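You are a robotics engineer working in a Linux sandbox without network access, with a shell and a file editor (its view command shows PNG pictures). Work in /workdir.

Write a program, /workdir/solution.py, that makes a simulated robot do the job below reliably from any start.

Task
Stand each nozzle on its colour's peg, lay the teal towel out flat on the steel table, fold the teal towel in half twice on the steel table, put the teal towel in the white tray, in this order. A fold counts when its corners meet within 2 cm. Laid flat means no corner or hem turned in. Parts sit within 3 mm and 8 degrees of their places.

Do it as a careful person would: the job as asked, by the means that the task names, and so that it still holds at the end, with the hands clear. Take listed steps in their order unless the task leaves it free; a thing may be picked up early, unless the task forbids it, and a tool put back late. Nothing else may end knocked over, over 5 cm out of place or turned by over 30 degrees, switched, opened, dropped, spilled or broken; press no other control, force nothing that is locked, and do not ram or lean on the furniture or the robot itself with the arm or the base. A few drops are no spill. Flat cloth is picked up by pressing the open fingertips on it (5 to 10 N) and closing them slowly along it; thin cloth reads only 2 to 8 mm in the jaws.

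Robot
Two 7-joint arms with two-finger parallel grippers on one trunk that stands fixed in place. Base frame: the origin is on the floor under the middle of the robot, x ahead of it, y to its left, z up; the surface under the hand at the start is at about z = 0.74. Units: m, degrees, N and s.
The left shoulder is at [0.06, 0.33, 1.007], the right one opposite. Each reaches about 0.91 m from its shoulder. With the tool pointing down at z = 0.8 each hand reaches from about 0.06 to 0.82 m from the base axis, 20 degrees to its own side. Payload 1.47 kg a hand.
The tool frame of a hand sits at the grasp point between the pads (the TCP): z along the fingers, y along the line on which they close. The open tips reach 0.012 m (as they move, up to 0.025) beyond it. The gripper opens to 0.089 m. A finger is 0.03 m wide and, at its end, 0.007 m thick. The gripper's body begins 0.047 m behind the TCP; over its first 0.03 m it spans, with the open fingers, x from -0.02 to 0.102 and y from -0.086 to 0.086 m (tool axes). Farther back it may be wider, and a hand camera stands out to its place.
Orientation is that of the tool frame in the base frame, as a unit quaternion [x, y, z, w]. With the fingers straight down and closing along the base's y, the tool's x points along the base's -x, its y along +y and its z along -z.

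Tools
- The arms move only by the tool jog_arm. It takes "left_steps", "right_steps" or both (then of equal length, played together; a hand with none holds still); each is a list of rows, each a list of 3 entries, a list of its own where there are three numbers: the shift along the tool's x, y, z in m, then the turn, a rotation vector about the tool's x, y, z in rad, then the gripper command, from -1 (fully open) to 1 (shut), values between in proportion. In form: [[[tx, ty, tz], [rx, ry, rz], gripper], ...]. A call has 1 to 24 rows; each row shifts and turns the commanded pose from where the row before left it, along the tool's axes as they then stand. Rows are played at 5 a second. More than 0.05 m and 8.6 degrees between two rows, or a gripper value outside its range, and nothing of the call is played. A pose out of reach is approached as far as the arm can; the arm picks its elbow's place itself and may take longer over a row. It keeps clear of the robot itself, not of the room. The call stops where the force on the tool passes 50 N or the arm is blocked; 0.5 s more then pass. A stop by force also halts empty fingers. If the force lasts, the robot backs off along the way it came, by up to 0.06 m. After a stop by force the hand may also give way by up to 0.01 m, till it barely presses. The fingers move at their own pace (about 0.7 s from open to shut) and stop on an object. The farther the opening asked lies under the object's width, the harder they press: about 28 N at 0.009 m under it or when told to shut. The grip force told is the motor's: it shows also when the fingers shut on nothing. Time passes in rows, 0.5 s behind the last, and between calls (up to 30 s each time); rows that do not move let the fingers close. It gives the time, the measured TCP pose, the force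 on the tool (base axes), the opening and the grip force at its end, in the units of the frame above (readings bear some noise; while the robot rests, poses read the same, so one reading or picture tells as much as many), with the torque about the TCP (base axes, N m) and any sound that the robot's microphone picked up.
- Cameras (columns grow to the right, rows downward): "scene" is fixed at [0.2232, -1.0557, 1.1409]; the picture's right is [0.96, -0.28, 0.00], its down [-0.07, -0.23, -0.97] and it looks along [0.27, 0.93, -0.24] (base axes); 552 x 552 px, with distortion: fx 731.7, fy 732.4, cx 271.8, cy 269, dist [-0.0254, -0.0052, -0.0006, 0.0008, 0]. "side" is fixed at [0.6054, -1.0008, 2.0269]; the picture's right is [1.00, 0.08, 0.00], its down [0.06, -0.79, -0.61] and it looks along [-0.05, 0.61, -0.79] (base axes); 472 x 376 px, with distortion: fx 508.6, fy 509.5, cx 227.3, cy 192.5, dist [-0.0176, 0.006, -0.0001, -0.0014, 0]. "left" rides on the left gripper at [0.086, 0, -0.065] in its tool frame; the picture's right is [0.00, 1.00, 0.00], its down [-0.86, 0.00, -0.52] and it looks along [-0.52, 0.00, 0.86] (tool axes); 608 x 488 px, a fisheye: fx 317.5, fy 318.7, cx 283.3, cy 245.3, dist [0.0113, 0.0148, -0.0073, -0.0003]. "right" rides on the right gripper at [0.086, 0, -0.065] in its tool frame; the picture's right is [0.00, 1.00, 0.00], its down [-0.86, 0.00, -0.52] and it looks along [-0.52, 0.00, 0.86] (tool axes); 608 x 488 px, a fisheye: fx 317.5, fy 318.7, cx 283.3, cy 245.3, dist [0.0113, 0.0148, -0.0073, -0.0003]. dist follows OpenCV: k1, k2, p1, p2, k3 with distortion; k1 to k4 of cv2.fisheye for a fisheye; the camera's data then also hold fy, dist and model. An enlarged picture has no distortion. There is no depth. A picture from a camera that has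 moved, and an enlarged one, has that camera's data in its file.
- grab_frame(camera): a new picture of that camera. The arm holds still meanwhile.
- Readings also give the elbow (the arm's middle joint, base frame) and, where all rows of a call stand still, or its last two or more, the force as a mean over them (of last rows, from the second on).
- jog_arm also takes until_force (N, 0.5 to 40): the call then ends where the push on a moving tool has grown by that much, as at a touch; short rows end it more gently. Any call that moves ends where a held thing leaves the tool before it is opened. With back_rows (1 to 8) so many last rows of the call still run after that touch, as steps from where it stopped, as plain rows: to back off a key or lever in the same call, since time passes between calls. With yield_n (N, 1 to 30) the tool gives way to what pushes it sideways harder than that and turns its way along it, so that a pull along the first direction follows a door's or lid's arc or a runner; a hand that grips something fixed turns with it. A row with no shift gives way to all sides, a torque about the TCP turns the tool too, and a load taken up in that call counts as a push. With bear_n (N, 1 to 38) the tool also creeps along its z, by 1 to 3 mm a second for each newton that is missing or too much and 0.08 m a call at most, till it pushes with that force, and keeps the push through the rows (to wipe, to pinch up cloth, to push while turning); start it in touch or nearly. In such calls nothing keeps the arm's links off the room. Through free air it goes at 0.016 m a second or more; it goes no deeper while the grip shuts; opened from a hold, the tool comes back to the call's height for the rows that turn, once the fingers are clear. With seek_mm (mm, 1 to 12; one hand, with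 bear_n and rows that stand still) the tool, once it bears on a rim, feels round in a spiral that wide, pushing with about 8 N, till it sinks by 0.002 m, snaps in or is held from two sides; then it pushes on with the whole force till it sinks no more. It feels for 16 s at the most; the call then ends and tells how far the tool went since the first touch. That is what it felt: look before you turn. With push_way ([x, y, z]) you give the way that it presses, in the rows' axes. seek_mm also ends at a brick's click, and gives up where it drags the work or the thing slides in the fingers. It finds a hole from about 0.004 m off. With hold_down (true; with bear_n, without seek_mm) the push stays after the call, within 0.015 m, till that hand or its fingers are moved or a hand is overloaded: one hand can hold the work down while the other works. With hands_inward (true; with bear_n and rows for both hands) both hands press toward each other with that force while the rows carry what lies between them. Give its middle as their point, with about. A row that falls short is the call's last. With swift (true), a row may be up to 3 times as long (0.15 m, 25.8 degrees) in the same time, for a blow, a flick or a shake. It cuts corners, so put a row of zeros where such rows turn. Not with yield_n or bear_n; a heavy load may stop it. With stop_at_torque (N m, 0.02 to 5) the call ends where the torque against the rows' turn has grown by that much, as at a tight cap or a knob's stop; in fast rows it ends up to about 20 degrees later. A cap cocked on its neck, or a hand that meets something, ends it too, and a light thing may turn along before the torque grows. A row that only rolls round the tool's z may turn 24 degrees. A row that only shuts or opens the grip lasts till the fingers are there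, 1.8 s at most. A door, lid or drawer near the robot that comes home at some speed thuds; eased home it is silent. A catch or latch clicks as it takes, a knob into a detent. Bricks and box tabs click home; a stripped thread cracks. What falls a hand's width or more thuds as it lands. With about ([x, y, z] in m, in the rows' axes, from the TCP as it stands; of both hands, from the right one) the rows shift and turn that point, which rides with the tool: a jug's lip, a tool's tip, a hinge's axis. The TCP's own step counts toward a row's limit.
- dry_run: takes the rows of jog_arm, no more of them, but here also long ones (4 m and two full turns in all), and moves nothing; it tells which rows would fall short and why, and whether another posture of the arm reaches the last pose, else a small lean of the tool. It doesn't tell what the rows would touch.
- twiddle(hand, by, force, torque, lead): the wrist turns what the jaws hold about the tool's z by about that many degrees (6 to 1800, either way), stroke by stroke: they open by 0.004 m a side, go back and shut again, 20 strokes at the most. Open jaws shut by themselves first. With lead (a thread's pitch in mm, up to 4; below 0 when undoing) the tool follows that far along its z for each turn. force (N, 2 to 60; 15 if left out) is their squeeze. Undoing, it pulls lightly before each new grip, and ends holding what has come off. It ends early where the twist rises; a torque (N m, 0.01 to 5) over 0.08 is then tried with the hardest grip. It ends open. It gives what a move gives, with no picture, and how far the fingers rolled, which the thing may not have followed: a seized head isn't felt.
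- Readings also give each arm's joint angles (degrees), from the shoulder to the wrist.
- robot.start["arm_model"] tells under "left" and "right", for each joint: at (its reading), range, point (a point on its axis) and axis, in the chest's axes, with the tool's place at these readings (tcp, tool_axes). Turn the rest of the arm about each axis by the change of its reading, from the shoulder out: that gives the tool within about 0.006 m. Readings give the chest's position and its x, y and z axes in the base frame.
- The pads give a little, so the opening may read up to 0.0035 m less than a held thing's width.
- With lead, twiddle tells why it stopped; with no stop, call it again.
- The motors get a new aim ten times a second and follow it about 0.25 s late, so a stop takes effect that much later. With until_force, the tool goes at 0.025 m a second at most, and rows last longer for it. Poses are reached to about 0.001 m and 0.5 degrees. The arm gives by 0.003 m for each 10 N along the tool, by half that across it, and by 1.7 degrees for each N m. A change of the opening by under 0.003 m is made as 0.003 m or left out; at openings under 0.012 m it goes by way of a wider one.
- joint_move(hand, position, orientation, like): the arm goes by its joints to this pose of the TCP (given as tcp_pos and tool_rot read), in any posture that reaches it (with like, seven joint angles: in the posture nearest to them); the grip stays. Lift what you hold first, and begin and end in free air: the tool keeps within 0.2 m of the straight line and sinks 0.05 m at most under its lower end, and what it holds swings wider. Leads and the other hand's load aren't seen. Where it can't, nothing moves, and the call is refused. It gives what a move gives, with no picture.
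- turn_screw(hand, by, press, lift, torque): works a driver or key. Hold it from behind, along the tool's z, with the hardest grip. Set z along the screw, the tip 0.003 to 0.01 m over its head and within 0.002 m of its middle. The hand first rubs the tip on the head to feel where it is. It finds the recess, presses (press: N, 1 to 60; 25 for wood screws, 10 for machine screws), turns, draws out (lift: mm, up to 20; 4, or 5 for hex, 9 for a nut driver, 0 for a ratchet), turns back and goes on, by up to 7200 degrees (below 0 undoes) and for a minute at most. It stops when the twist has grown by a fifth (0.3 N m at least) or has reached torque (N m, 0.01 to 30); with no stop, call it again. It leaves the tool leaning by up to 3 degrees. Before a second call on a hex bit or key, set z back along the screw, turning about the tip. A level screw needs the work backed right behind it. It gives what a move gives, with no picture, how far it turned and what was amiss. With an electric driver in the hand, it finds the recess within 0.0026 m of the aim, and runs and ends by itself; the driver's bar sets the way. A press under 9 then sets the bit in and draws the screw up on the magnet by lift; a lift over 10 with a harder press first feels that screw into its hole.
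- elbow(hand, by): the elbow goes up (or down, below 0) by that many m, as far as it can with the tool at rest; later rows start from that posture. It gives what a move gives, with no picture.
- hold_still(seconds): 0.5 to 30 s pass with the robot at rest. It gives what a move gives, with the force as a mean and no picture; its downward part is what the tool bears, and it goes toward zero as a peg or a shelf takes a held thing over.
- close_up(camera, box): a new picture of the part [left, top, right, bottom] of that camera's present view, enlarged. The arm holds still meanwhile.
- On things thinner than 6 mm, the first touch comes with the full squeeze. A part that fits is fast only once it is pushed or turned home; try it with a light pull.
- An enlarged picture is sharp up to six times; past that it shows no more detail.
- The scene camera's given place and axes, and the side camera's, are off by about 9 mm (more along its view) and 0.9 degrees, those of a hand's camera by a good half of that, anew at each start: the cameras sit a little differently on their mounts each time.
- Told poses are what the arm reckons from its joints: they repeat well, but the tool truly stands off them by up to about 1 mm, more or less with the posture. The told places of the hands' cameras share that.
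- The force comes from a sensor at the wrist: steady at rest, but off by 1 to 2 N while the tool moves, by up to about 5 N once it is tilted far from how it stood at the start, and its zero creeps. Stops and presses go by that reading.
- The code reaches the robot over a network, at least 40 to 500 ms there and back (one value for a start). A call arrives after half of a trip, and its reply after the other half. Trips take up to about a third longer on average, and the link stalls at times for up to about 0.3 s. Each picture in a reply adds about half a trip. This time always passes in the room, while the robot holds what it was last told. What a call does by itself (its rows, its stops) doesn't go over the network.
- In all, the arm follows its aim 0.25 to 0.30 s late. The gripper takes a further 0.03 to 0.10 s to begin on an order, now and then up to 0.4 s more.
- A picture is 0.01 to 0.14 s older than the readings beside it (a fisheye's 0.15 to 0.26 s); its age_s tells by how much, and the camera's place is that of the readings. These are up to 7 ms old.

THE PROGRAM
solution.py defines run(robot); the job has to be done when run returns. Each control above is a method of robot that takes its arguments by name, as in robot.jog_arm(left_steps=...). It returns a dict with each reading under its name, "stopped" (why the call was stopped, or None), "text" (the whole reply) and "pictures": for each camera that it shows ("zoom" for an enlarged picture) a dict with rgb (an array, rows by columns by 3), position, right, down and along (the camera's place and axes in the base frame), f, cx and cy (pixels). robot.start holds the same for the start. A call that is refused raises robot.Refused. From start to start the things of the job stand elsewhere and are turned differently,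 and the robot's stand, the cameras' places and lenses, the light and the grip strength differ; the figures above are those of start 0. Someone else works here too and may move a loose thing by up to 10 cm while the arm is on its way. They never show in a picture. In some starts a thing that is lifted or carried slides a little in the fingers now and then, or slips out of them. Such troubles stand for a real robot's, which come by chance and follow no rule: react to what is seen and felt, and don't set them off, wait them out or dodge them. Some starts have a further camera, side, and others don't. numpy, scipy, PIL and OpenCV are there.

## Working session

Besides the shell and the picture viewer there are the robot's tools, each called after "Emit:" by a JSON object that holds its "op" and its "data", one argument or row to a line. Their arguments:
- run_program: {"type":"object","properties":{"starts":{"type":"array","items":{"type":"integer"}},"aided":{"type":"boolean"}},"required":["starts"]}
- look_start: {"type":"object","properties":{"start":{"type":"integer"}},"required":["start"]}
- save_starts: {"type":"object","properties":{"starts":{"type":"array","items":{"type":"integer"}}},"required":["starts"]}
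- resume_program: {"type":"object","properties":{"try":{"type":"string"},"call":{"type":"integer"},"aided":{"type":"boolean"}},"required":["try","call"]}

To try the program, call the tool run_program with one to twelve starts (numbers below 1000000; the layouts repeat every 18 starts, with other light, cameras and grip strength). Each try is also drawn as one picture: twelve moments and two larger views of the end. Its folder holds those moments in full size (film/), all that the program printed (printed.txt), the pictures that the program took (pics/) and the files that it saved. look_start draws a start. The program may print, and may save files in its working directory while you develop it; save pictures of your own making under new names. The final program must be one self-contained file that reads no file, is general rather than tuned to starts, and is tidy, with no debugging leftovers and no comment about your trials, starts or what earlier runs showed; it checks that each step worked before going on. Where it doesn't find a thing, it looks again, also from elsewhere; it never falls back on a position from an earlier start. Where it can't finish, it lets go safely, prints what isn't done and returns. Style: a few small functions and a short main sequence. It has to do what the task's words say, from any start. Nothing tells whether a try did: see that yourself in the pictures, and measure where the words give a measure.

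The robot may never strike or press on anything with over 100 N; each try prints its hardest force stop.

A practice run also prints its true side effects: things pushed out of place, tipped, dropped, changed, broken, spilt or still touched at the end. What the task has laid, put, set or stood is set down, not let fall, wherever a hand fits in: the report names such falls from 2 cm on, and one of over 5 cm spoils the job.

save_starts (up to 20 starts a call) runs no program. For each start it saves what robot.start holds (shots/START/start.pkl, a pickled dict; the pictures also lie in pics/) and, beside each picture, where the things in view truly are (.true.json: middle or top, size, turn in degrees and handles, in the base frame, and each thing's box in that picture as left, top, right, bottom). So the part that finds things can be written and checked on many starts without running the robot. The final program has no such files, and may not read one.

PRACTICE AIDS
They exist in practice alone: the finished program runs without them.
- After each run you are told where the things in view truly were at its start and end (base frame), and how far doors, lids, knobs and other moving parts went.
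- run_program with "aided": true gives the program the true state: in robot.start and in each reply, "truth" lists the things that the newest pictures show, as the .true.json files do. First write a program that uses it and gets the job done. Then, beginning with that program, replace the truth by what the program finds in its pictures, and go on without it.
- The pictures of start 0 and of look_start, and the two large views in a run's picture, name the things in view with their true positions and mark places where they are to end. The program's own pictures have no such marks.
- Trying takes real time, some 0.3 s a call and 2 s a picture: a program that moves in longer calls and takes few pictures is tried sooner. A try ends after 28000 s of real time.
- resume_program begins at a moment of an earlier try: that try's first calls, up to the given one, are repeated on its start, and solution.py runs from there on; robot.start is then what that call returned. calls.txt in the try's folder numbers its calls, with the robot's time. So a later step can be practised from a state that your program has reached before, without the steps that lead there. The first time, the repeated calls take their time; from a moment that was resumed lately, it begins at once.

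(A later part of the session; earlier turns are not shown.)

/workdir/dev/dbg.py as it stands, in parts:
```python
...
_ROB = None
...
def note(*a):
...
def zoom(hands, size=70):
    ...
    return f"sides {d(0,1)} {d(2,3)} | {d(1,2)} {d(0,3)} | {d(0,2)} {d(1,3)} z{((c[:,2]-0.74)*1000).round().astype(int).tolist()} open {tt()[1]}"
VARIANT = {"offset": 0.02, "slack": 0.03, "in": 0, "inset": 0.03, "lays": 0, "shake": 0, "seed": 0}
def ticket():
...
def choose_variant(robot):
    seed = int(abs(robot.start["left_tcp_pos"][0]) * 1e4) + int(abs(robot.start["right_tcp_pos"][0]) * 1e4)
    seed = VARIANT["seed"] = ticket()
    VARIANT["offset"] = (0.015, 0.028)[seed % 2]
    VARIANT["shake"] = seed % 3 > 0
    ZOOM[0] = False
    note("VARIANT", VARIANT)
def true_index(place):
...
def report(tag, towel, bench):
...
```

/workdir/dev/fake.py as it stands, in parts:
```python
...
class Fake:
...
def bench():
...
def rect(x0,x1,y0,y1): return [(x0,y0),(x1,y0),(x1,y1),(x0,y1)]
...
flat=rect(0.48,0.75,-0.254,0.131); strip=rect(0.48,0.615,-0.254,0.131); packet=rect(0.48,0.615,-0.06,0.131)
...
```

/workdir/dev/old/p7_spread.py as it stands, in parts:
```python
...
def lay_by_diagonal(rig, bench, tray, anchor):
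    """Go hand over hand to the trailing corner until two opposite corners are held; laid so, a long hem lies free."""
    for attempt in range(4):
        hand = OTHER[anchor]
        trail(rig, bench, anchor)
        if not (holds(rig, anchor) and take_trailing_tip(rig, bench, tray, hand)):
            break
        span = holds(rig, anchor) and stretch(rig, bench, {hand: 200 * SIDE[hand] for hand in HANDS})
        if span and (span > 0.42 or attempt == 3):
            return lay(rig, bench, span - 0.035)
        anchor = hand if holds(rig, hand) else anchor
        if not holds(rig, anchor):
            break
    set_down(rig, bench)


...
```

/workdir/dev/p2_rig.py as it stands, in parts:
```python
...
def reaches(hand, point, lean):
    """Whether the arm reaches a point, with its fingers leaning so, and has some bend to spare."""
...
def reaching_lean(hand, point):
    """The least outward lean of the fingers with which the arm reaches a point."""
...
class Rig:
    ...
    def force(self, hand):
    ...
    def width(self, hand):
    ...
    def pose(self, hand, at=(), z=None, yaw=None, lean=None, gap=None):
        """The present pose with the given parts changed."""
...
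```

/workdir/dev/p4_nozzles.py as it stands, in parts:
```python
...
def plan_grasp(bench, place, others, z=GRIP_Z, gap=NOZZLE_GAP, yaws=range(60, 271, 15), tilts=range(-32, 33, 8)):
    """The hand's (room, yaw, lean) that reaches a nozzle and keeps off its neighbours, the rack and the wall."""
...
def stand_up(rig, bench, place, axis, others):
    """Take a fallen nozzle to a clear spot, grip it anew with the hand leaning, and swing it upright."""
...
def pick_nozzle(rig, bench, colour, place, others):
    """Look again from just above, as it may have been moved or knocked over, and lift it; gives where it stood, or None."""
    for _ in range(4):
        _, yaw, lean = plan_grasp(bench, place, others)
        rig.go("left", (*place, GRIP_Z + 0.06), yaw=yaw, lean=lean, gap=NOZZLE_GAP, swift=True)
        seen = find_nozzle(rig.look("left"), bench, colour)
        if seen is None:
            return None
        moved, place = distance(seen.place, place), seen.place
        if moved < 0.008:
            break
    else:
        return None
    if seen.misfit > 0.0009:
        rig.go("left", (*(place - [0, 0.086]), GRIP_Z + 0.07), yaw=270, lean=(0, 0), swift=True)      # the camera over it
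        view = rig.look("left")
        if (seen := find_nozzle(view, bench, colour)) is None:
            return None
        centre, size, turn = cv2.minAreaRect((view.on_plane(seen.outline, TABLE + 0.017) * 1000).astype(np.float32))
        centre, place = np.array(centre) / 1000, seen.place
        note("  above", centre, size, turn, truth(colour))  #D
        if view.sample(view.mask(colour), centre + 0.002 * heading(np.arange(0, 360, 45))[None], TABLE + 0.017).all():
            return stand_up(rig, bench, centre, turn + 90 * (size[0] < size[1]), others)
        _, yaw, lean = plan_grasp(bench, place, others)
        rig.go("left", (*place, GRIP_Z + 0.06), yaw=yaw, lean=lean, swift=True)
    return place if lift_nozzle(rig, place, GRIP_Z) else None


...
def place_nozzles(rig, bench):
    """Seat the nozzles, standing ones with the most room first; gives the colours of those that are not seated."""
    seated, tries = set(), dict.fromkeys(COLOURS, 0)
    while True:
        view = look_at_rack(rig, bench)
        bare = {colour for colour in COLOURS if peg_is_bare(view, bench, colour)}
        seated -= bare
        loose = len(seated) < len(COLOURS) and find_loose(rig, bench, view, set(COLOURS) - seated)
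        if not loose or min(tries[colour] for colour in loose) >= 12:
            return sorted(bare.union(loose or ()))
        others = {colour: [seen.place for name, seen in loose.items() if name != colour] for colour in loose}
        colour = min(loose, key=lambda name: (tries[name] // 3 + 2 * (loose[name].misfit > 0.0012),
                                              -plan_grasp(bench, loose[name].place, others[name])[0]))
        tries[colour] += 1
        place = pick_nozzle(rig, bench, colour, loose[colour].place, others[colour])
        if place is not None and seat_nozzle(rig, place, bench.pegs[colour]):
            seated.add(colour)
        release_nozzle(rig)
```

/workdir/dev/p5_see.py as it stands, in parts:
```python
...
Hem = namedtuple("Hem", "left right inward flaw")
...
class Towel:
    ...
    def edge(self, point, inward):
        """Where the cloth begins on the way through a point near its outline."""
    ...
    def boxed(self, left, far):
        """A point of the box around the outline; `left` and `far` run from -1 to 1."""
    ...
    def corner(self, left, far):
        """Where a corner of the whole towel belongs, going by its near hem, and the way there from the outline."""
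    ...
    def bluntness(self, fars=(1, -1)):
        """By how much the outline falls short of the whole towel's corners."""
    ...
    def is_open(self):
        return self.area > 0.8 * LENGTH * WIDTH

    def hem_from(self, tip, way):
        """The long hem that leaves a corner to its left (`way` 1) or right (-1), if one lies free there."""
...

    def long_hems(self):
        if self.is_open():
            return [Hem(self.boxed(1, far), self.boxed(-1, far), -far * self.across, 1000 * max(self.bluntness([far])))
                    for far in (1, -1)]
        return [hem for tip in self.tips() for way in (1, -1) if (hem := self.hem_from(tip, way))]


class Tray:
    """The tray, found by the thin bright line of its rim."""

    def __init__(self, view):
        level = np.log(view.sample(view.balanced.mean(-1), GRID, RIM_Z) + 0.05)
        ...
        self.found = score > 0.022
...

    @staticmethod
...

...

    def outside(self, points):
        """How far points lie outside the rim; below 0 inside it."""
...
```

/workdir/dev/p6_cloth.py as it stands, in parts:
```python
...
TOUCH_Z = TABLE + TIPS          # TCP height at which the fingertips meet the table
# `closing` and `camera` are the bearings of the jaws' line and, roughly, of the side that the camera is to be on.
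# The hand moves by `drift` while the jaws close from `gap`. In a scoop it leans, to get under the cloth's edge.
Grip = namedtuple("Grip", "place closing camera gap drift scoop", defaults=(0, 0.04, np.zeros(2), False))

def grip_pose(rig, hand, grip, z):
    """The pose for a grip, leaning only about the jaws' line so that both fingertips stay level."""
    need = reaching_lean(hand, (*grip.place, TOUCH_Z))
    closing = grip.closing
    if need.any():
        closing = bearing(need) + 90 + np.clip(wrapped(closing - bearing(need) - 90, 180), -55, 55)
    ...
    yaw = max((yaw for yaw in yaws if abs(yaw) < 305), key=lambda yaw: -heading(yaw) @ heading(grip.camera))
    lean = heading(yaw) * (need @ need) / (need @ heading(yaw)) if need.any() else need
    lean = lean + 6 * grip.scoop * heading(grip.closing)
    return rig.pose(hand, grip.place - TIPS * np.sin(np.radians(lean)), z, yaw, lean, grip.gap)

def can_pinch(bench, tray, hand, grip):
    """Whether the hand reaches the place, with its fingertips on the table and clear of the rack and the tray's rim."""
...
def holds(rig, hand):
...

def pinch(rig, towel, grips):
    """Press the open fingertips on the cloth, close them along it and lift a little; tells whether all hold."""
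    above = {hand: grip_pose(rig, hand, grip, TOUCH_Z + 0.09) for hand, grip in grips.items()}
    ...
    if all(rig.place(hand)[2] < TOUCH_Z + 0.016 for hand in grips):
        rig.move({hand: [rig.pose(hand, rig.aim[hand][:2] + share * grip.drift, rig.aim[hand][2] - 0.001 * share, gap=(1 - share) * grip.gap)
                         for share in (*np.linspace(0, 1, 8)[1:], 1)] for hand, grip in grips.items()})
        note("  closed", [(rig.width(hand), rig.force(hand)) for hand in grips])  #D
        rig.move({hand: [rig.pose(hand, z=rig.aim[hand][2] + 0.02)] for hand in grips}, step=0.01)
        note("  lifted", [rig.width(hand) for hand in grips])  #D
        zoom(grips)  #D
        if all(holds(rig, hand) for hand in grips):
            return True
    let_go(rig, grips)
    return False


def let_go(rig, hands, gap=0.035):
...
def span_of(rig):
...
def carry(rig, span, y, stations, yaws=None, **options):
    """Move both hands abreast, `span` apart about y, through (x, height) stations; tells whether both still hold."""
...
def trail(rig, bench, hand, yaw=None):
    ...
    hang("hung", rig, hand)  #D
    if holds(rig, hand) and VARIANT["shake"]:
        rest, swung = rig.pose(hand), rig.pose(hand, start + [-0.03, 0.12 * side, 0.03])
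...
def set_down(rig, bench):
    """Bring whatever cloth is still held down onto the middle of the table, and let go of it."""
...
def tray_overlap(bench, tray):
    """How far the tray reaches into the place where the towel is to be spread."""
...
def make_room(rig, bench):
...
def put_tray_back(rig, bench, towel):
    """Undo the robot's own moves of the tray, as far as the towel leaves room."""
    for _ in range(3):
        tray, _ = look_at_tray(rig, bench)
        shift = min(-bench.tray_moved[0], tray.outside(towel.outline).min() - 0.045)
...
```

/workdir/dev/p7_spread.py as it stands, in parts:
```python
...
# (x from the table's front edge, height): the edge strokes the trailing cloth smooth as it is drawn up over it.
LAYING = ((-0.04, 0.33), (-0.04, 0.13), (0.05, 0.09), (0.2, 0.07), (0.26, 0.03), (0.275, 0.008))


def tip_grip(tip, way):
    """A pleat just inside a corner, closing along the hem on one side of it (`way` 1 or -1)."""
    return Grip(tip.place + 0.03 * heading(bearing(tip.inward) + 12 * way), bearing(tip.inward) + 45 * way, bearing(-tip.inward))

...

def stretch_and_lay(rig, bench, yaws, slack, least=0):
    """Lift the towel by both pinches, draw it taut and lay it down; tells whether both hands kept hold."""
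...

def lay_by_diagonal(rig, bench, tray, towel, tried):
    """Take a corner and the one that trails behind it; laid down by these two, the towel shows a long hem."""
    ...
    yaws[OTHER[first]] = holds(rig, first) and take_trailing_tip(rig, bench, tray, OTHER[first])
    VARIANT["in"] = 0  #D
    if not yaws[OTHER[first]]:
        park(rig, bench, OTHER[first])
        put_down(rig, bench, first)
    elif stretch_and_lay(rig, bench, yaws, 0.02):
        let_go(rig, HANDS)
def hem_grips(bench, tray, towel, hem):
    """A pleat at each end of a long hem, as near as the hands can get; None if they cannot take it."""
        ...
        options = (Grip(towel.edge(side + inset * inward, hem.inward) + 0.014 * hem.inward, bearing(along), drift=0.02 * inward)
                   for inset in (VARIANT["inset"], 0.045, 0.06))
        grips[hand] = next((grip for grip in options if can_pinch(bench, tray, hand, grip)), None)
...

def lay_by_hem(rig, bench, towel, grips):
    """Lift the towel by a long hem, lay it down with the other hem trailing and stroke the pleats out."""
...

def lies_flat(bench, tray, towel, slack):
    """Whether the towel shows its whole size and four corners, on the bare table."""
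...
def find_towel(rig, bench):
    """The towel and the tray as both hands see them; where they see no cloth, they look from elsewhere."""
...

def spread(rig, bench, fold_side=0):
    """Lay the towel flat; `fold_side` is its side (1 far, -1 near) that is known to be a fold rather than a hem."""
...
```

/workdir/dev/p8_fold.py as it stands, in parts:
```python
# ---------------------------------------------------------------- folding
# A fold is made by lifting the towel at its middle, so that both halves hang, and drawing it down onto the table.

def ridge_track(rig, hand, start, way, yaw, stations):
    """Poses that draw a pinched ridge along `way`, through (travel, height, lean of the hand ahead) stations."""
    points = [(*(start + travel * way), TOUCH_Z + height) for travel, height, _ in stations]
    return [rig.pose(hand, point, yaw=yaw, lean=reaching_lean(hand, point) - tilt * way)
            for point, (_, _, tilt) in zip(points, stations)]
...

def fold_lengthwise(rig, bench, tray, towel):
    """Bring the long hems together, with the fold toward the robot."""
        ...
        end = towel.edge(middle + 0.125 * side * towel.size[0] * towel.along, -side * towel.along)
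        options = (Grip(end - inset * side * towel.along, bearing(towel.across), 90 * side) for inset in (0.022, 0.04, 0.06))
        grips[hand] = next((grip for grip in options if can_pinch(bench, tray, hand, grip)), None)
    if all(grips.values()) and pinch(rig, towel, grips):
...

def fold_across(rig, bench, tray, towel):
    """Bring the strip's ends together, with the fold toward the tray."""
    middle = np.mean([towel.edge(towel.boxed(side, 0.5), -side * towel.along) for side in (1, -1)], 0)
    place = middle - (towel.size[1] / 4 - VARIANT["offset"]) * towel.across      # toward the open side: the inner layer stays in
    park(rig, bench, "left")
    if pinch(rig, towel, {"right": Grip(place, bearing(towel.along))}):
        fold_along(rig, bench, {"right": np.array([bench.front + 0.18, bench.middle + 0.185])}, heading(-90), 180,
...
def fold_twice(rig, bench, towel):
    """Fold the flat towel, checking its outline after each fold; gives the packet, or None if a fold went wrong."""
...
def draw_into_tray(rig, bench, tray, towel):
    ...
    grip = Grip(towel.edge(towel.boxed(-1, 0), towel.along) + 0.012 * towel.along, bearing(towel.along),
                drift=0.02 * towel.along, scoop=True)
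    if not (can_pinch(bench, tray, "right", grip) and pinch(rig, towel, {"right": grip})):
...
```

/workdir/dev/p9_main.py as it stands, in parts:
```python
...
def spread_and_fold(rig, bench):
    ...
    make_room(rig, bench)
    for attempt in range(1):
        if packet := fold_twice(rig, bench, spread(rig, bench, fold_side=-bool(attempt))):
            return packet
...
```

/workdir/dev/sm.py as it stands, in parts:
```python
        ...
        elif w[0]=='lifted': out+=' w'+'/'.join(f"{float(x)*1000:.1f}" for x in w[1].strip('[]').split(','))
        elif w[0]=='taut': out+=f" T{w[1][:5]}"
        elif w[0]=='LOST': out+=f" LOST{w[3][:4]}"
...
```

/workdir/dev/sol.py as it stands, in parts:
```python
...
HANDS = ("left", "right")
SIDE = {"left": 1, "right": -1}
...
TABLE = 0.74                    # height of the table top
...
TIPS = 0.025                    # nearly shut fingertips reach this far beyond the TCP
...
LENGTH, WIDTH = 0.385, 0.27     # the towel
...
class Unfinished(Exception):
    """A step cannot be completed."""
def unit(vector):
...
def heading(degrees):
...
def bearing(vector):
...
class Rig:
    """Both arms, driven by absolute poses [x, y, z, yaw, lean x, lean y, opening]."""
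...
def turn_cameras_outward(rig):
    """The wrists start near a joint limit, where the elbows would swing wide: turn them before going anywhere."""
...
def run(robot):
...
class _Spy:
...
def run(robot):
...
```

```bash
cd /workdir/dev && python - <<'EOF'
def sub(f, a, b, n=1):
    s = open(f).read(); assert s.count(a) >= 1, (f, a); open(f, 'w').write(s.replace(a, b) if n == 0 else s.replace(a, b, n))
sub('p4_nozzles.py', 'misfit > 0.0012', 'misfit > 0.0011')
sub('p5_see.py', '''        return self.area > 0.8 * LENGTH * WIDTH
''', '''        """Whether the towel lies as a rectangle of its full length, with no more than flaps turned in."""
        return self.area > max(0.68 * LENGTH * WIDTH, 0.84 * self.size.prod()) and abs(self.size[0] - LENGTH) < 0.035
''')
s = open('p5_see.py').read()
a, b = s.index('    def long_hems'), s.index('class Tray')
s = s[:a] + '''    def long_hems(self, far):
        """The long hems that lie free on the towel's far (1) or near (-1) side, the clearest first."""
        if self.is_open():
            return [Hem(self.boxed(1, far), self.boxed(-1, far), -far * self.across, 0)]
        hems = [hem for tip in self.tips() for way in (1, -1) if (hem := self.hem_from(tip, way)) and far * hem.inward[0] < 0]
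        return sorted(hems, key=lambda hem: hem.flaw)


''' + s[b:]
open('p5_see.py', 'w').write(s)

sub('p6_cloth.py', '''# The hand moves by `drift` while the jaws close from `gap`. In a scoop it leans, to get under the cloth's edge.
Grip = namedtuple("Grip", "place closing camera gap drift scoop", defaults=(0, 0.04, np.zeros(2), False))''',
'''# The hand moves by `drift` while the jaws close from `gap`; `tilt` raises the fingertip that `closing` points to.
Grip = namedtuple("Grip", "place closing camera gap drift tilt", defaults=(0, 0.04, np.zeros(2), 0))''')
sub('p6_cloth.py', '''    need = reaching_lean(hand, (*grip.place, TOUCH_Z))
    closing = grip.closing
''', '''    point, closing, tilt = (*grip.place, TOUCH_Z), grip.closing, grip.tilt * heading(grip.closing)
    need = reaching_lean(hand, point) * (not reaches(hand, point, tilt))
''')
sub('p6_cloth.py', '''    lean = heading(yaw) * (need @ need) / (need @ heading(yaw)) if need.any() else need
    lean = lean + 6 * grip.scoop * heading(grip.closing)
''', '''    lean = tilt + (heading(yaw) * (need @ need) / (need @ heading(yaw)) if need.any() else 0)
''')
sub('p6_cloth.py', '''def pinch(rig, towel, grips):
    """Press the open fingertips on the cloth, close them along it and lift a little; tells whether all hold."""''',
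'''def pinch(rig, towel, grips, least=0.0007):
    """Press the open fingertips on the cloth, close them along it and lift a little; tells whether all hold so much."""''')
sub('p6_cloth.py', '''        rig.move({hand: [rig.pose(hand, rig.aim[hand][:2] + share * grip.drift, rig.aim[hand][2] - 0.001 * share, gap=(1 - share) * grip.gap)
                         for share in (*np.linspace(0, 1, 8)[1:], 1)] for hand, grip in grips.items()})
        note("  closed", [(rig.width(hand), rig.force(hand)) for hand in grips])  #D
        rig.move({hand: [rig.pose(hand, z=rig.aim[hand][2] + 0.02)] for hand in grips}, step=0.01)
        note("  lifted", [rig.width(hand) for hand in grips])  #D
        zoom(grips)  #D
        if all(holds(rig, hand) for hand in grips):
            return True
    let_go(rig, grips)
    return False
''', '''        strokes = {hand: [rig.pose(hand, rig.aim[hand][:2] + share * grip.drift, rig.aim[hand][2] - 0.001 * share, gap=(1 - share) * grip.gap)
                          for share in np.linspace(0, 1, 8)] for hand, grip in grips.items()}
        rig.move({hand: stroke[1:] + stroke[-1:] for hand, stroke in strokes.items()})
        note("  closed", [(rig.width(hand), rig.force(hand)) for hand in grips])  #D
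        if min(rig.width(hand) for hand in grips) > least:
            rig.move({hand: [rig.pose(hand, z=rig.aim[hand][2] + 0.02)] for hand in grips}, step=0.01)
            note("  lifted", [rig.width(hand) for hand in grips])  #D
            zoom(grips)  #D
            if all(holds(rig, hand) for hand in grips):
                return True
        else: note("  thin", [rig.width(hand) for hand in grips])  #D
        rig.move({hand: stroke[::-1] for hand, stroke in strokes.items()})      # stroke the pleats out again
    let_go(rig, grips, max(grip.gap for grip in grips.values()))
    return False
''')

s = open('p7_spread.py').read()
s = s.replace('''LAYING = ((-0.04, 0.33), (-0.04, 0.13), (0.05, 0.09), (0.2, 0.07), (0.26, 0.03), (0.275, 0.008))
''', '''OVER_EDGE = ((-0.04, 0.33), (-0.04, 0.13), (0.05, 0.09))
LANDING = ((-0.075, 0.07), (-0.015, 0.03), (0, 0.008))       # (x from the end, height)
''')
a, b = s.index('def stretch_and_lay'), s.index('def lay_by_diagonal')
s = s[:a] + '''def stretch_and_lay(rig, bench, yaws, end, slack, least=0):
    """Lift the towel by both pinches, draw it taut and lay it down so far from the edge; tells whether both kept hold."""
    station = [(bench.front + 0.12, 0.33)]
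    rig.move({hand: [rig.pose(hand, z=max(rig.aim[hand][2], TOUCH_Z + 0.08))] for hand in HANDS})
    if carry(rig, max(least - 0.02, 0.22), bench.middle, station, yaws) and carry(rig, 0.46, bench.middle, station, until_force=2.5):
        note("taut", span_of(rig), least, rig.force("left"), rig.force("right"), rig.width("left"), rig.width("right"))  #D
        span = max(span_of(rig), least) - slack
        stations = [(bench.front + x, height) for x, height in OVER_EDGE] + [(bench.front + end + x, height) for x, height in LANDING]
        if all(carry(rig, span, bench.middle, part, step=step)
               for part, step in ((stations[:2], 0.045), (stations[2:-1], 0.03), (stations[-1:], 0.012))):
            return True
    note("LOST", span_of(rig), rig.width("left"), rig.width("right"))  #D
    set_down(rig, bench)
    return False


''' + s[b:]
s = s.replace('''    VARIANT["in"] = 0  #D\n''', '').replace('stretch_and_lay(rig, bench, yaws, 0.02)', 'stretch_and_lay(rig, bench, yaws, 0.255, 0.02)')
s = s.replace('(VARIANT["inset"], 0.045, 0.06)', '(0.032, 0.045, 0.06)')
a, b = s.index('def lay_by_hem'), s.index('def lies_flat')
s = s[:a] + '''def lay_by_hem(rig, bench, tray, towel, far):
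    """Lift the towel by a long hem, lay it down with the other hem trailing and stroke the pleats out.

    Taken by its near hem the towel turns over, and that hem comes down as a flap on top.
    """
    grips = next(filter(None, (hem_grips(bench, tray, towel, hem) for hem in towel.long_hems(far))), None)
    note("hem", far, grips and [true_index(g.place) for g in grips.values()])  #D
    if not (grips and pinch(rig, towel, grips)):
        return
    turn = 90 - bearing(grips["right"].drift)
    yaws = {hand: SIDE[hand] * np.clip(SIDE[hand] * (rig.aim[hand][3] + turn), 30, 305) for hand in HANDS}
    if not stretch_and_lay(rig, bench, yaws, 0.275 if far > 0 else 0.22, 0.008, span_of(rig)):
        return
    zoom(HANDS)  #D
    strokes = {}
    for hand, grip in grips.items():
        start = rig.aim[hand][:2] + TIPS * np.sin(np.radians(rig.aim[hand][4:6]))
        strokes[hand] = [grip_pose(rig, hand, Grip(start + [0, SIDE[hand] * travel], 90, gap=gap), TOUCH_Z - 0.002)
                         for travel, gap in [(0, 0), *np.linspace((0, 0), (0.024, grip.gap), 6)]]
    rig.move(strokes)
    let_go(rig, HANDS, grips["left"].gap)


def plough_pose(rig, hand, start, way, gap, height):
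    """The jaws open by `gap` along `way`, the rear fingertip at `start` and this high, the front one a little higher."""
    tilt = VARIANT["tilt"]
    tips = TIPS - 0.059 + np.sqrt(0.059 ** 2 - (gap / 2 - 0.0075) ** 2) + gap / 2 * np.radians(tilt)
    return grip_pose(rig, hand, Grip(start + gap / 2 * way, bearing(way), gap=gap, tilt=tilt), TABLE + tips + height)


def plough(rig, bench, tray, towel, far):
    """Push out what lies turned over on top at a hem's corners: one finger pins the cloth while the other opens."""
    strokes = {}
    for hand, side in SIDE.items():
        place, lack = towel.corner(side, far)
        way = far * towel.across if far * unit(lack) @ towel.across > 0.82 else unit(lack)
        depth, inward = lack @ way, -side * towel.along - far * towel.across
        start = place - lack - (depth + 0.012) * way + 0.016 * (inward - (inward @ way) * way)
        gap = min(2 * depth + 0.035, 0.085)
        while gap > 0.03 and not can_pinch(bench, tray, hand, Grip(start + gap / 2 * way, bearing(way), gap=gap)):
            gap -= 0.005
        if BLUNT < np.linalg.norm(lack) < 0.09 and gap > 0.03:
            strokes[hand] = start, way, gap
    note("plough", far, strokes)  #D
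    if strokes:
        for height, options in ((0.07, {"swift": True}), (0.02, {}), (-0.003, {"step": 0.006})):
            rig.move({hand: [plough_pose(rig, hand, start, way, 0, height)] for hand, (start, way, _) in strokes.items()}, **options)
        note("  pinned", [rig.force(hand) for hand in strokes])  #D
        rig.move({hand: [plough_pose(rig, hand, start, way, share * gap, -0.003) for share in np.linspace(0.1, 1, 10)]
                  for hand, (start, way, gap) in strokes.items()})
        note("  ploughed", [rig.force(hand) for hand in strokes])  #D
        rig.move({hand: [rig.pose(hand, z=TOUCH_Z + 0.08)] for hand in strokes})


''' + s[b:]
s = s.replace('OVER_EDGE =', 'OVER_EDGE =').replace('\n\ndef tip_grip', 'BLUNT = 0.0145                  # an outline that falls shorter of a corner than this has something turned in there\n\n\ndef tip_grip', 1)
a = s.index('def spread(')
s = s[:a] + '''def next_move(towel, moves):
    """What to do to the towel as it lies, after these moves since it was last hung from a corner."""
    flips = moves.count("flip")
    lately = list(itertools.takewhile(lambda move: move != "flip", reversed(moves)))
    if not towel.is_open():
        return "flip" if moves and flips < 3 and towel.long_hems(-1) else "diagonal"
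    if max(towel.bluntness([1])) > BLUNT:
        if lately.count("plough far") < 3:
            return "plough far"
    elif lately[:1] == ["smooth"] and max(towel.bluntness([-1])) > BLUNT + 0.003 and "plough near" not in lately:
        return "plough near"
    elif lately.count("smooth") < 3:
        return "smooth"
    return "flip" if flips < 5 else "diagonal"


def spread(rig, bench):
    """Work on the towel, a move at a time, till it lies flat."""
    tried, moves = [], []
    for _ in range(60):
        towel, tray = find_towel(rig, bench)
        report("spread", towel, bench)  #D
        if moves[-1:] == ["smooth"] and lies_flat(bench, tray, towel, BLUNT + 0.0015 * (moves[-2:] == ["smooth"] * 2)):
            return towel
        if _ROB.last["clock"] > VARIANT["limit"]: raise Unfinished("time")  #D
        if tray.found and tray_overlap(bench, tray) > 0.03 and tray.outside(towel.outline).min() > 0.01:
            make_room(rig, bench)
            continue
        move = next_move(towel, moves)
        if move == "diagonal":
            moves.clear()
            lay_by_diagonal(rig, bench, tray, towel, tried)
        elif move in ("flip", "smooth"):
            lay_by_hem(rig, bench, tray, towel, 1 if move == "smooth" else -1)
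        else:
            plough(rig, bench, tray, towel, 1 if move == "plough far" else -1)
        moves.append(move)
    raise Unfinished("the towel could not be laid flat")


'''
open('p7_spread.py', 'w').write(s)
sub('p6_cloth.py', 'if holds(rig, hand) and VARIANT["shake"]:', 'if holds(rig, hand):')

sub('p8_fold.py', 'def fold_lengthwise(rig, bench, tray, towel):', 'def fold_lengthwise(rig, bench, tray, towel, attempt):')
sub('p8_fold.py', 'for inset in (0.022, 0.04, 0.06))', '\n                   for inset in np.array([0.022, 0.04, 0.06]) + 0.008 * attempt)')
sub('p8_fold.py', '90 * side) \n', '90 * side)\n')
sub('p8_fold.py', 'def fold_across(rig, bench, tray, towel):', 'def fold_across(rig, bench, tray, towel, attempt):')
sub('p8_fold.py', '''    place = middle - (towel.size[1] / 4 - VARIANT["offset"]) * towel.across      # toward the open side: the inner layer stays in
''', '''    offset = (VARIANT["offset"], 0.005, 0.035, -0.01)[attempt]            # toward the open side: the inner layer stays in
    place = middle - (towel.size[1] / 4 - offset) * towel.across
''')
sub('p8_fold.py', '{"right": Grip(place, bearing(towel.along))}):', '{"right": Grip(place, bearing(towel.along))}, TWO_LAYERS if attempt < 3 else 0.001):')
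sub('p8_fold.py', '''        for _ in range(3):
            fold(rig, bench, tray, towel)''', '''        for attempt in range(4):
            fold(rig, bench, tray, towel, attempt)''')
sub('p8_fold.py', 'drift=0.02 * towel.along, scoop=True)', 'drift=0.02 * towel.along, tilt=6)')
sub('p8_fold.py', '''onto the table.

def ridge''', '''onto the table.

TWO_LAYERS = 0.0033             # the jaws read more than this on a pleat of two layers


def ridge''')
sub('p9_main.py', '''    for attempt in range(1):
        if packet := fold_twice(rig, bench, spread(rig, bench, fold_side=-bool(attempt))):''', '''    for _ in range(4):
        if packet := fold_twice(rig, bench, spread(rig, bench)):''')
sub('dbg.py', 'VARIANT = {"offset": 0.02, "slack": 0.03, "in": 0, "inset": 0.03, "lays": 0, "shake": 0, "seed": 0}', 'VARIANT = {"offset": 0.02, "slack": 0.03, "tilt": 3, "limit": 560, "seed": 0}')
sub('dbg.py', '''    VARIANT["shake"] = seed % 3 > 0
''', '''    VARIANT["tilt"] = (1.5, 3.5)[seed // 2 % 2]
''')
s = open('sm.py').read()
s = s.replace("elif w[0]=='taut'", "elif w[0]=='thin': out+=' THIN'+w[1]\n        elif w[0] in ('stand','bring','wall'): out+=' '+w[0]+n\n        elif w[0]=='taut'")
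s = s.replace("""out+=f" HEM{w[1].rstrip('.')} {w[2].replace('0.0','.0')} {' '.join(w[3:])}\"""", """out+=f" {'SMOOTH' if w[1]=='1' else 'FLIP'} {w[2].replace('0.0','.0')}\"""")
open('sm.py', 'w').write(s)
EOF
python build.py --lib && cat fake.py | head -60 && timeout 550 python fake.py "[heap,heap,tri,tri,flat,flat,flat,flat,flat,flat]" 400 2>&1 | tail -30 | cut -c1-200
```

```text
"""A kinematic stand-in for the robot, to catch coding errors before a slow run."""
import pickle,sys,os,numpy as np,cv2
from scipy.spatial.transform import Rotation as R
import sol
from sol import *
import time; time.sleep=lambda s:None
class Fake:
    class Refused(Exception): pass
    def __init__(s,shapes):
        s.start=pickle.load(open('/workdir/shots/0/start.pkl','rb')); s.r={k:v for k,v in s.start.items() if k not in('pictures','truth')}
        s.shapes=shapes; s.k=0; s.n=0; s.was=False; s.tray=np.array([0.615,-0.405])
    def reply(s,**k):
        s.n+=1
        if s.n>3000: raise SystemExit('too many calls')
        return dict(s.r,**dict(dict(stopped=None,text='',pictures={}),**k))
    def jog_arm(s,**k):
        stopped=None
        for h in HANDS:
            rows=k.get(h+'_steps',[]); assert len(rows)<=24
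            p=np.array(s.r[h+'_tcp_pos']); q=R.from_quat(s.r[h+'_tool_rot'])
            for t,w,g in rows:
                m=3 if k.get('swift') else 1
                assert np.linalg.norm(t)<=0.05*m and np.degrees(np.linalg.norm(w))<=8.6*m,(t,w)
                p=p+q.apply(t); q=q*R.from_rotvec(w); old=s.r[h+'_grip_width']; s.r[h+'_grip_width']=max((1-g)/2*OPEN,0.002)
                if old<0.003 and s.r[h+'_grip_width']>0.003: s.was=True
                if k.get('until_force')==2.5 and abs(p[1]+0.06)>s.span/2: stopped='force'; break
            if rows and p[2]<TOUCH_Z and 'until_force' in k: p[2]=TOUCH_Z+0.002; stopped='force'
            s.r[h+'_tcp_pos']=p.tolist(); s.r[h+'_tool_rot']=q.as_quat().tolist()
        return s.reply(stopped=stopped)
    span=0.43
    def __getattr__(s,name): return lambda **k:s.reply()
    def grab_frame(s,camera):
        if camera=='scene': return s.reply()
        if s.was: s.k=min(s.k+1,len(s.shapes)-1); s.was=False
        p=dict(s.start['pictures'][camera]); q=R.from_quat(s.r[camera+'_tool_rot'])
        p.update(position=np.array(s.r[camera+'_tcp_pos'])+q.apply([0.086,0,-0.065]),right=q.apply([0,1,0]),down=q.apply([-0.857,0,-0.515]),along=q.apply([-0.515,0,0.857]))
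        v=View(p,np.zeros(6)); h,w=p['rgb'].shape[:2]; px=np.stack(np.meshgrid(np.arange(w),np.arange(h)),-1)
        g=v.on_plane(px,TABLE+0.002); im=np.full((h,w,3),170,np.uint8)
        top=np.zeros((1200,1600),np.uint8); cv2.fillPoly(top,[((np.array(s.shapes[s.k])+[0,0.8])*1000)[:,::-1].astype(np.int32)],1)
        g2=v.on_plane(px,RIM_Z); im[abs((abs(g2-s.tray)-TRAY/2).max(-1))<0.002]=230
        im[cv2.remap(top,((g[...,1]+0.8)*1000).astype(np.float32),(g[...,0]*1000).astype(np.float32),cv2.INTER_NEAREST)>0]=(20,110,108)
        p['rgb']=im
        return s.reply(pictures={camera:p})
class B: pass
def bench():
    b=Bench.__new__(Bench); b.pegs=dict(zip(COLOURS,np.array([[0.59,0.336-0.054*i] for i in range(4)]))); b.rack=np.array([0.59,0.255]); b.front=0.448; b.wall=0.5; b.middle=-0.0785; b.tray_moved=np.zeros(2); return b
def rect(x0,x1,y0,y1): return [(x0,y0),(x1,y0),(x1,y1),(x0,y1)]
heap=[(0.55,-0.1),(0.62,-0.16),(0.7,-0.1),(0.7,0.02),(0.6,0.05)]
tri=[(0.72,0.16),(0.72,-0.28),(0.51,-0.14)]
flat=rect(0.48,0.75,-0.254,0.131); strip=rect(0.48,0.615,-0.254,0.131); packet=rect(0.48,0.615,-0.06,0.131)
if __name__=='__main__':
    os.makedirs('/tmp/f',exist_ok=True); os.chdir('/tmp/f'); open('log.txt','w')
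    sol.survey=lambda rig:(turn_cameras_outward(rig),bench())[1]; sol.place_nozzles=lambda *a:[]; sol.Rig.tuck_elbow=lambda *a:None
    sol.run(Fake(eval(sys.argv[1])))
    os.system("grep -v -e changed -e press -e lifted log.txt | cut -c1-130 | tail -%s"%(sys.argv[2] if len(sys.argv)>2 else 30))
[184 0s] FOLD1   | size [0.386,0.27] fill 1.002 blunt [7,5,5,3] flaws [8,7,6,7]
[190 0s]   closed [[0.002,[0.0,0.0,0.0]],[0.002,[0.0,0.0,0.0]]]
[198 0s] FOLD1   | size [0.386,0.27] fill 1.002 blunt [7,5,5,3] flaws [8,7,6,7]
[201 0s] SPREAD   | size [0.386,0.27] fill 1.002 blunt [7,5,5,3] flaws [8,7,6,7]
[201 0s] hem 1 [None,None]
[207 0s]   closed [[0.002,[0.0,0.0,0.0]],[0.002,[0.0,0.0,0.0]]]
[211 0s] taut 0.4268 0.281 [0.0,0.0,0.0] [0.0,0.0,0.0] 0.002 0.002
[220 0s] SPREAD   | size [0.386,0.27] fill 1.002 blunt [7,5,5,3] flaws [8,7,6,8]
[226 0s]   closed [[0.002,[0.0,0.0,0.0]],[0.002,[0.0,0.0,0.0]]]
[234 0s] FOLD1   | size [0.386,0.27] fill 1.002 blunt [7,5,5,3] flaws [8,7,6,8]
[240 0s]   closed [[0.002,[0.0,0.0,0.0]],[0.002,[0.0,0.0,0.0]]]
[248 0s] FOLD1   | size [0.386,0.27] fill 1.002 blunt [7,5,5,3] flaws [8,7,6,7]
[254 0s]   closed [[0.002,[0.0,0.0,0.0]],[0.002,[0.0,0.0,0.0]]]
[262 0s] FOLD1   | size [0.386,0.27] fill 1.002 blunt [7,5,5,3] flaws [8,7,6,7]
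[268 0s]   closed [[0.002,[0.0,0.0,0.0]],[0.002,[0.0,0.0,0.0]]]
[276 0s] FOLD1   | size [0.386,0.27] fill 1.002 blunt [7,5,5,3] flaws [8,7,6,7]
[279 0s] SPREAD   | size [0.386,0.27] fill 1.002 blunt [7,5,5,3] flaws [8,7,6,7]
[279 0s] hem 1 [None,None]
[285 0s]   closed [[0.002,[0.0,0.0,0.0]],[0.002,[0.0,0.0,0.0]]]
[289 0s] taut 0.4268 0.281 [0.0,0.0,0.0] [0.0,0.0,0.0] 0.002 0.002
[298 0s] SPREAD   | size [0.386,0.27] fill 1.002 blunt [7,5,5,3] flaws [8,7,6,8]
[304 0s]   closed [[0.002,[0.0,0.0,0.0]],[0.002,[0.0,0.0,0.0]]]
[312 0s] FOLD1   | size [0.386,0.27] fill 1.002 blunt [7,5,5,3] flaws [8,7,6,8]
[318 0s]   closed [[0.002,[0.0,0.0,0.0]],[0.002,[0.0,0.0,0.0]]]
[326 0s] FOLD1   | size [0.386,0.27] fill 1.002 blunt [7,5,5,3] flaws [8,7,6,7]
[332 0s]   closed [[0.002,[0.0,0.0,0.0]],[0.002,[0.0,0.0,0.0]]]
[340 0s] FOLD1   | size [0.386,0.27] fill 1.002 blunt [7,5,5,3] flaws [8,7,6,7]
[346 0s]   closed [[0.002,[0.0,0.0,0.0]],[0.002,[0.0,0.0,0.0]]]
[354 0s] FOLD1   | size [0.386,0.27] fill 1.002 blunt [7,5,5,3] flaws [8,7,6,7]
Stopped, as the towel could not be folded neatly. Not done: towel laid flat and folded twice; towel in the tray.
```

```bash
cd /workdir/dev && cat > t20.py <<'EOF'
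from fake import *
import os
os.makedirs('/tmp/f',exist_ok=True); os.chdir('/tmp/f'); open('log.txt','w')
f=Fake([flat]); sol._ROB=sol._Spy(f); sol.Rig.tuck_elbow=lambda *a:None
rig=Rig(sol._ROB); turn_cameras_outward(rig); b=bench(); rig.wall=b.wall=0.492
sol.has_nozzle=lambda rig:True
for place,axis in (((0.5505,0.1527),93),((0.52,0.48),166),((0.52,0.48),80),((0.52,0.44),10),((0.59,0.255),5),((0.56,0.255),90),((0.52,0.40),45)):
    f.r['left_grip_width']=0.03
    stand_up(rig,b,np.array(place),axis,[np.array([0.5,0.28])])
    print(place,plan_grasp(b,np.array(place),[]))
os.system("grep -v 'grip' log.txt | cut -c1-130 | uniq -f2 | awk '!/wall/ || NR%4==0'")
EOF
python t20.py; python - <<'EOF'
import subprocess
print(subprocess.run(['python','fake.py','[heap,heap,tri,tri,rect(0.47,0.69,-0.254,0.131),rect(0.47,0.69,-0.254,0.131),flat,flat]','300'],capture_output=True,text=True,cwd='/workdir/dev').stdout[:3000])
EOF
```

```text
[2 0s]   stand up [0.5505,0.1527] 93 -0.0079
[2 0s]   bring out [0.5505,0.1527] 0.0096 210 [-0.0,-0.0]
[9 0s]   stand up [0.52,0.48] 166 -0.0834
[9 0s]   bring out [0.52,0.48] -0.0176 90 [0.0,24.0]
[16 0s]   stand up [0.52,0.48] 80 -0.0748
[16 0s]   bring out [0.52,0.48] -0.0176 90 [0.0,24.0]
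[16 0s]   wall 0.0098 [0.52,0.4759,0.842,90.0,0.0,24.0,0.062]
[23 0s]   stand up [0.52,0.44] 10 -0.042
[23 0s]   bring out [0.52,0.44] 0.0078 60 [12.0,20.7846]
[30 0s]   stand up [0.59,0.255] 5 -0.0272
[30 0s]   bring out [0.59,0.255] -0.0089 90 [0.0,0.0]
[37 0s]   stand up [0.56,0.255] 90 -0.0159
[37 0s]   bring out [0.56,0.255] -0.005 180 [-0.0,0.0]
[44 0s]   stand up [0.52,0.4] 45 -0.0175
[44 0s]   bring out [0.52,0.4] 0.0126 105 [-2.0706,7.7274]
(0.5505, 0.1527) (0.014849999999999999, 195, array([-0., -0.]))
(0.52, 0.48) (np.float64(-0.01757159794153403), 90, array([1.46957616e-15, 2.40000000e+01]))
(0.52, 0.48) (np.float64(-0.01757159794153403), 90, array([1.46957616e-15, 2.40000000e+01]))
(0.52, 0.44) (0.0109, 90, array([9.79717439e-16, 1.60000000e+01]))
(0.59, 0.255) (np.float64(9.999999999996958e-05), 90, array([0., 0.]))
(0.56, 0.255) (np.float64(0.003999999999999913), 180, array([-0.,  0.]))
(0.52, 0.4) (0.012649999999999998, 105, array([-2.07055236,  7.72740661]))
[0 0s] VARIANT {offset:0.028 slack:0.03 tilt:1.5 limit:560 seed:13}
[4 0s] tray 0.0697 [0.614,-0.404] 0. None
[10 0s]   rim 0.002 [0.0,0.0,0.0] [-0.025,0.0]
[14 0s] tray 0.0697 [0.614,-0.404] 0. None
[20 0s]   rim 0.002 [0.0,0.0,0.0] [-0.05,0.0]
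[24 0s] tray 0.0696 [0.614,-0.406] 0. None
[30 0s]   rim 0.002 [0.0,0.0,0.0] [-0.073,0.0]
[34 0s] tray 0.0696 [0.614,-0.406] 0. None
[40 0s]   rim 0.002 [0.0,0.0,0.0] [-0.096,0.0]
[45 0s] SPREAD   | size [0.386,0.22] fill 1.002 blunt [53,53,5,5] flaws [8,16,7,7]
[45 0s] plough 1 {left:[[0.625,0.114],[1.0,-0.0],0.085] right:[[0.625,-0.238],[1.0,-0.0],0.085]}
[48 0s]   pinned [[0.0,0.0,0.0],[0.0,0.0,0.0]]
[49 0s]   ploughed [[0.0,0.0,0.0],[0.0,0.0,0.0]]
[53 0s] SPREAD   | size [0.386,0.22] fill 1.002 blunt [53,53,5,5] flaws [8,15,7,7]
[53 0s] plough 1 {left:[[0.625,0.114],[1.0,-0.0],0.085] right:[[0.625,-0.238],[1.0,-0.0],0.085]}
[56 0s]   pinned [[0.0,0.0,0.0],[0.0,0.0,0.0]]
[57 0s]   ploughed [[0.0,0.0,0.0],[0.0,0.0,0.0]]
[61 0s] SPREAD   | size [0.386,0.27] fill 1.002 blunt [7,5,5,3] flaws [8,7,6,8]
[61 0s] hem 1 [None,None]
[67 0s]   closed [[0.002,[0.0,0.0,0.0]],[0.002,[0.0,0.0,0.0]]]
[71 0s] taut 0.4268 0.281 [0.0,0.0,0.0] [0.0,0.0,0.0] 0.002 0.002
[80 0s] SPREAD   | size [0.386,0.27] fill 1.002 blunt [7,5,5,3] flaws [8,7,6,8]
[86 0s]   closed [[0.002,[0.0,0.0,0.0]],[0.002,[0.0,0.0,0.0]]]
[94 0s] FOLD1   | size [0.386,0.27] fill 1.002 blunt [7,5,5,3] flaws [8,7,6,7]
[100 0s]   closed [[0.002,[0.0,0.0,0.0]],[0.002,[0.0,0.0,0.0]]]
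[108 0s] FOLD1   | size [0.386,0.27] fill 1.002 blunt [7,5,5,3] flaws [8,7,6,7]
[114 0s]   closed [[0.002,[0.0,0.0,0.0]],[0.002,[0.0,0.0,0.0]]]
[122 0s] FOLD1   | size [0.386,0.27] fill 1.002 blunt [7,5,5,3] flaws [8,7,6,7]
[128 0s]   closed [[0.002,[0.0,0.0,0.0]],[0.002,[0.0,0.0,0.0]]]
[136 0s] FOLD1   | size [0.386,0.27] fill 1.002 blunt [7,5,5,3] flaws [8,7,6,7]
[139 0s] SPREAD   | size [0.386,0.27] fill 1.002 blunt [7,5,5,3] flaws [8,7,6,7]
[139 0s] hem 1 [None,None]
[145 0s]   closed [[0.002,[0.0,0.0,0.0]],[0.002,[0.0,0.0,0.0]]]
[149 0s] taut 0.4268 0.281 [0.0,0.0,0.0] [0.0,0.0,0.0] 0.002 0.002
[158 0s] SPREAD   | size [0.386,0.27] fill 1.002 blunt [7,5,5,3] flaws [8,7,6,8]
[164 0s]   closed [[0.002,[0.0,0.0,0.0]],[0.002,[0.0,0.0,0.0]]]
[172 0s] FOLD1   | size [0.386,0.27] fill 1.002 blunt [7,5,5,3] flaws [8,7,6,7]
[178 0s]   closed [[0.002,[0.0,0.0,0.0]],[0.002,[0.0,0.0,0.0]]]
[186 0s] FOLD1   | size [0.386,0.27] fill 1.002 blunt [7,5,5,3] flaws [8,7,6,7]
[192 0s]   closed [[0.002,[0.0,0.0,0.0]],[0.002,[0.0,0.0,0.0]]]
[200 0s] FOLD1   | size [0.386,0.27] fill 1.002 blunt [7,5,5,3] flaws [8,7,6,7]
[206 0s]   closed [[0.002,[0.0,0.0,0.0]],[0.002,[0.0,0.0,0.0]]]
[214 0s] FOLD1   | size [0.386,0.27] fill 1.002 blunt [7,5,5,3] flaws [8,7,6,7]
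[217 0s] SPREAD   | size [0.386,0.27] fill 1.002 blunt [7,5,5,3] flaws [8,7,6,7]
[217 0s] hem 1 [None,None]
[223 0s]   closed [[0.002,[0.0,0.0,0.0]],[0.002,[0.0,0.0,0.0]]]
[227 0s] taut 0.4268 0.281 [0.0,0.0,0.0] [0.0,0.0,0.0] 0.002 0.00
```

```bash
cd /workdir/dev && python build.py && rm -rf /tmp/tickets
```

```text
(no output)
```

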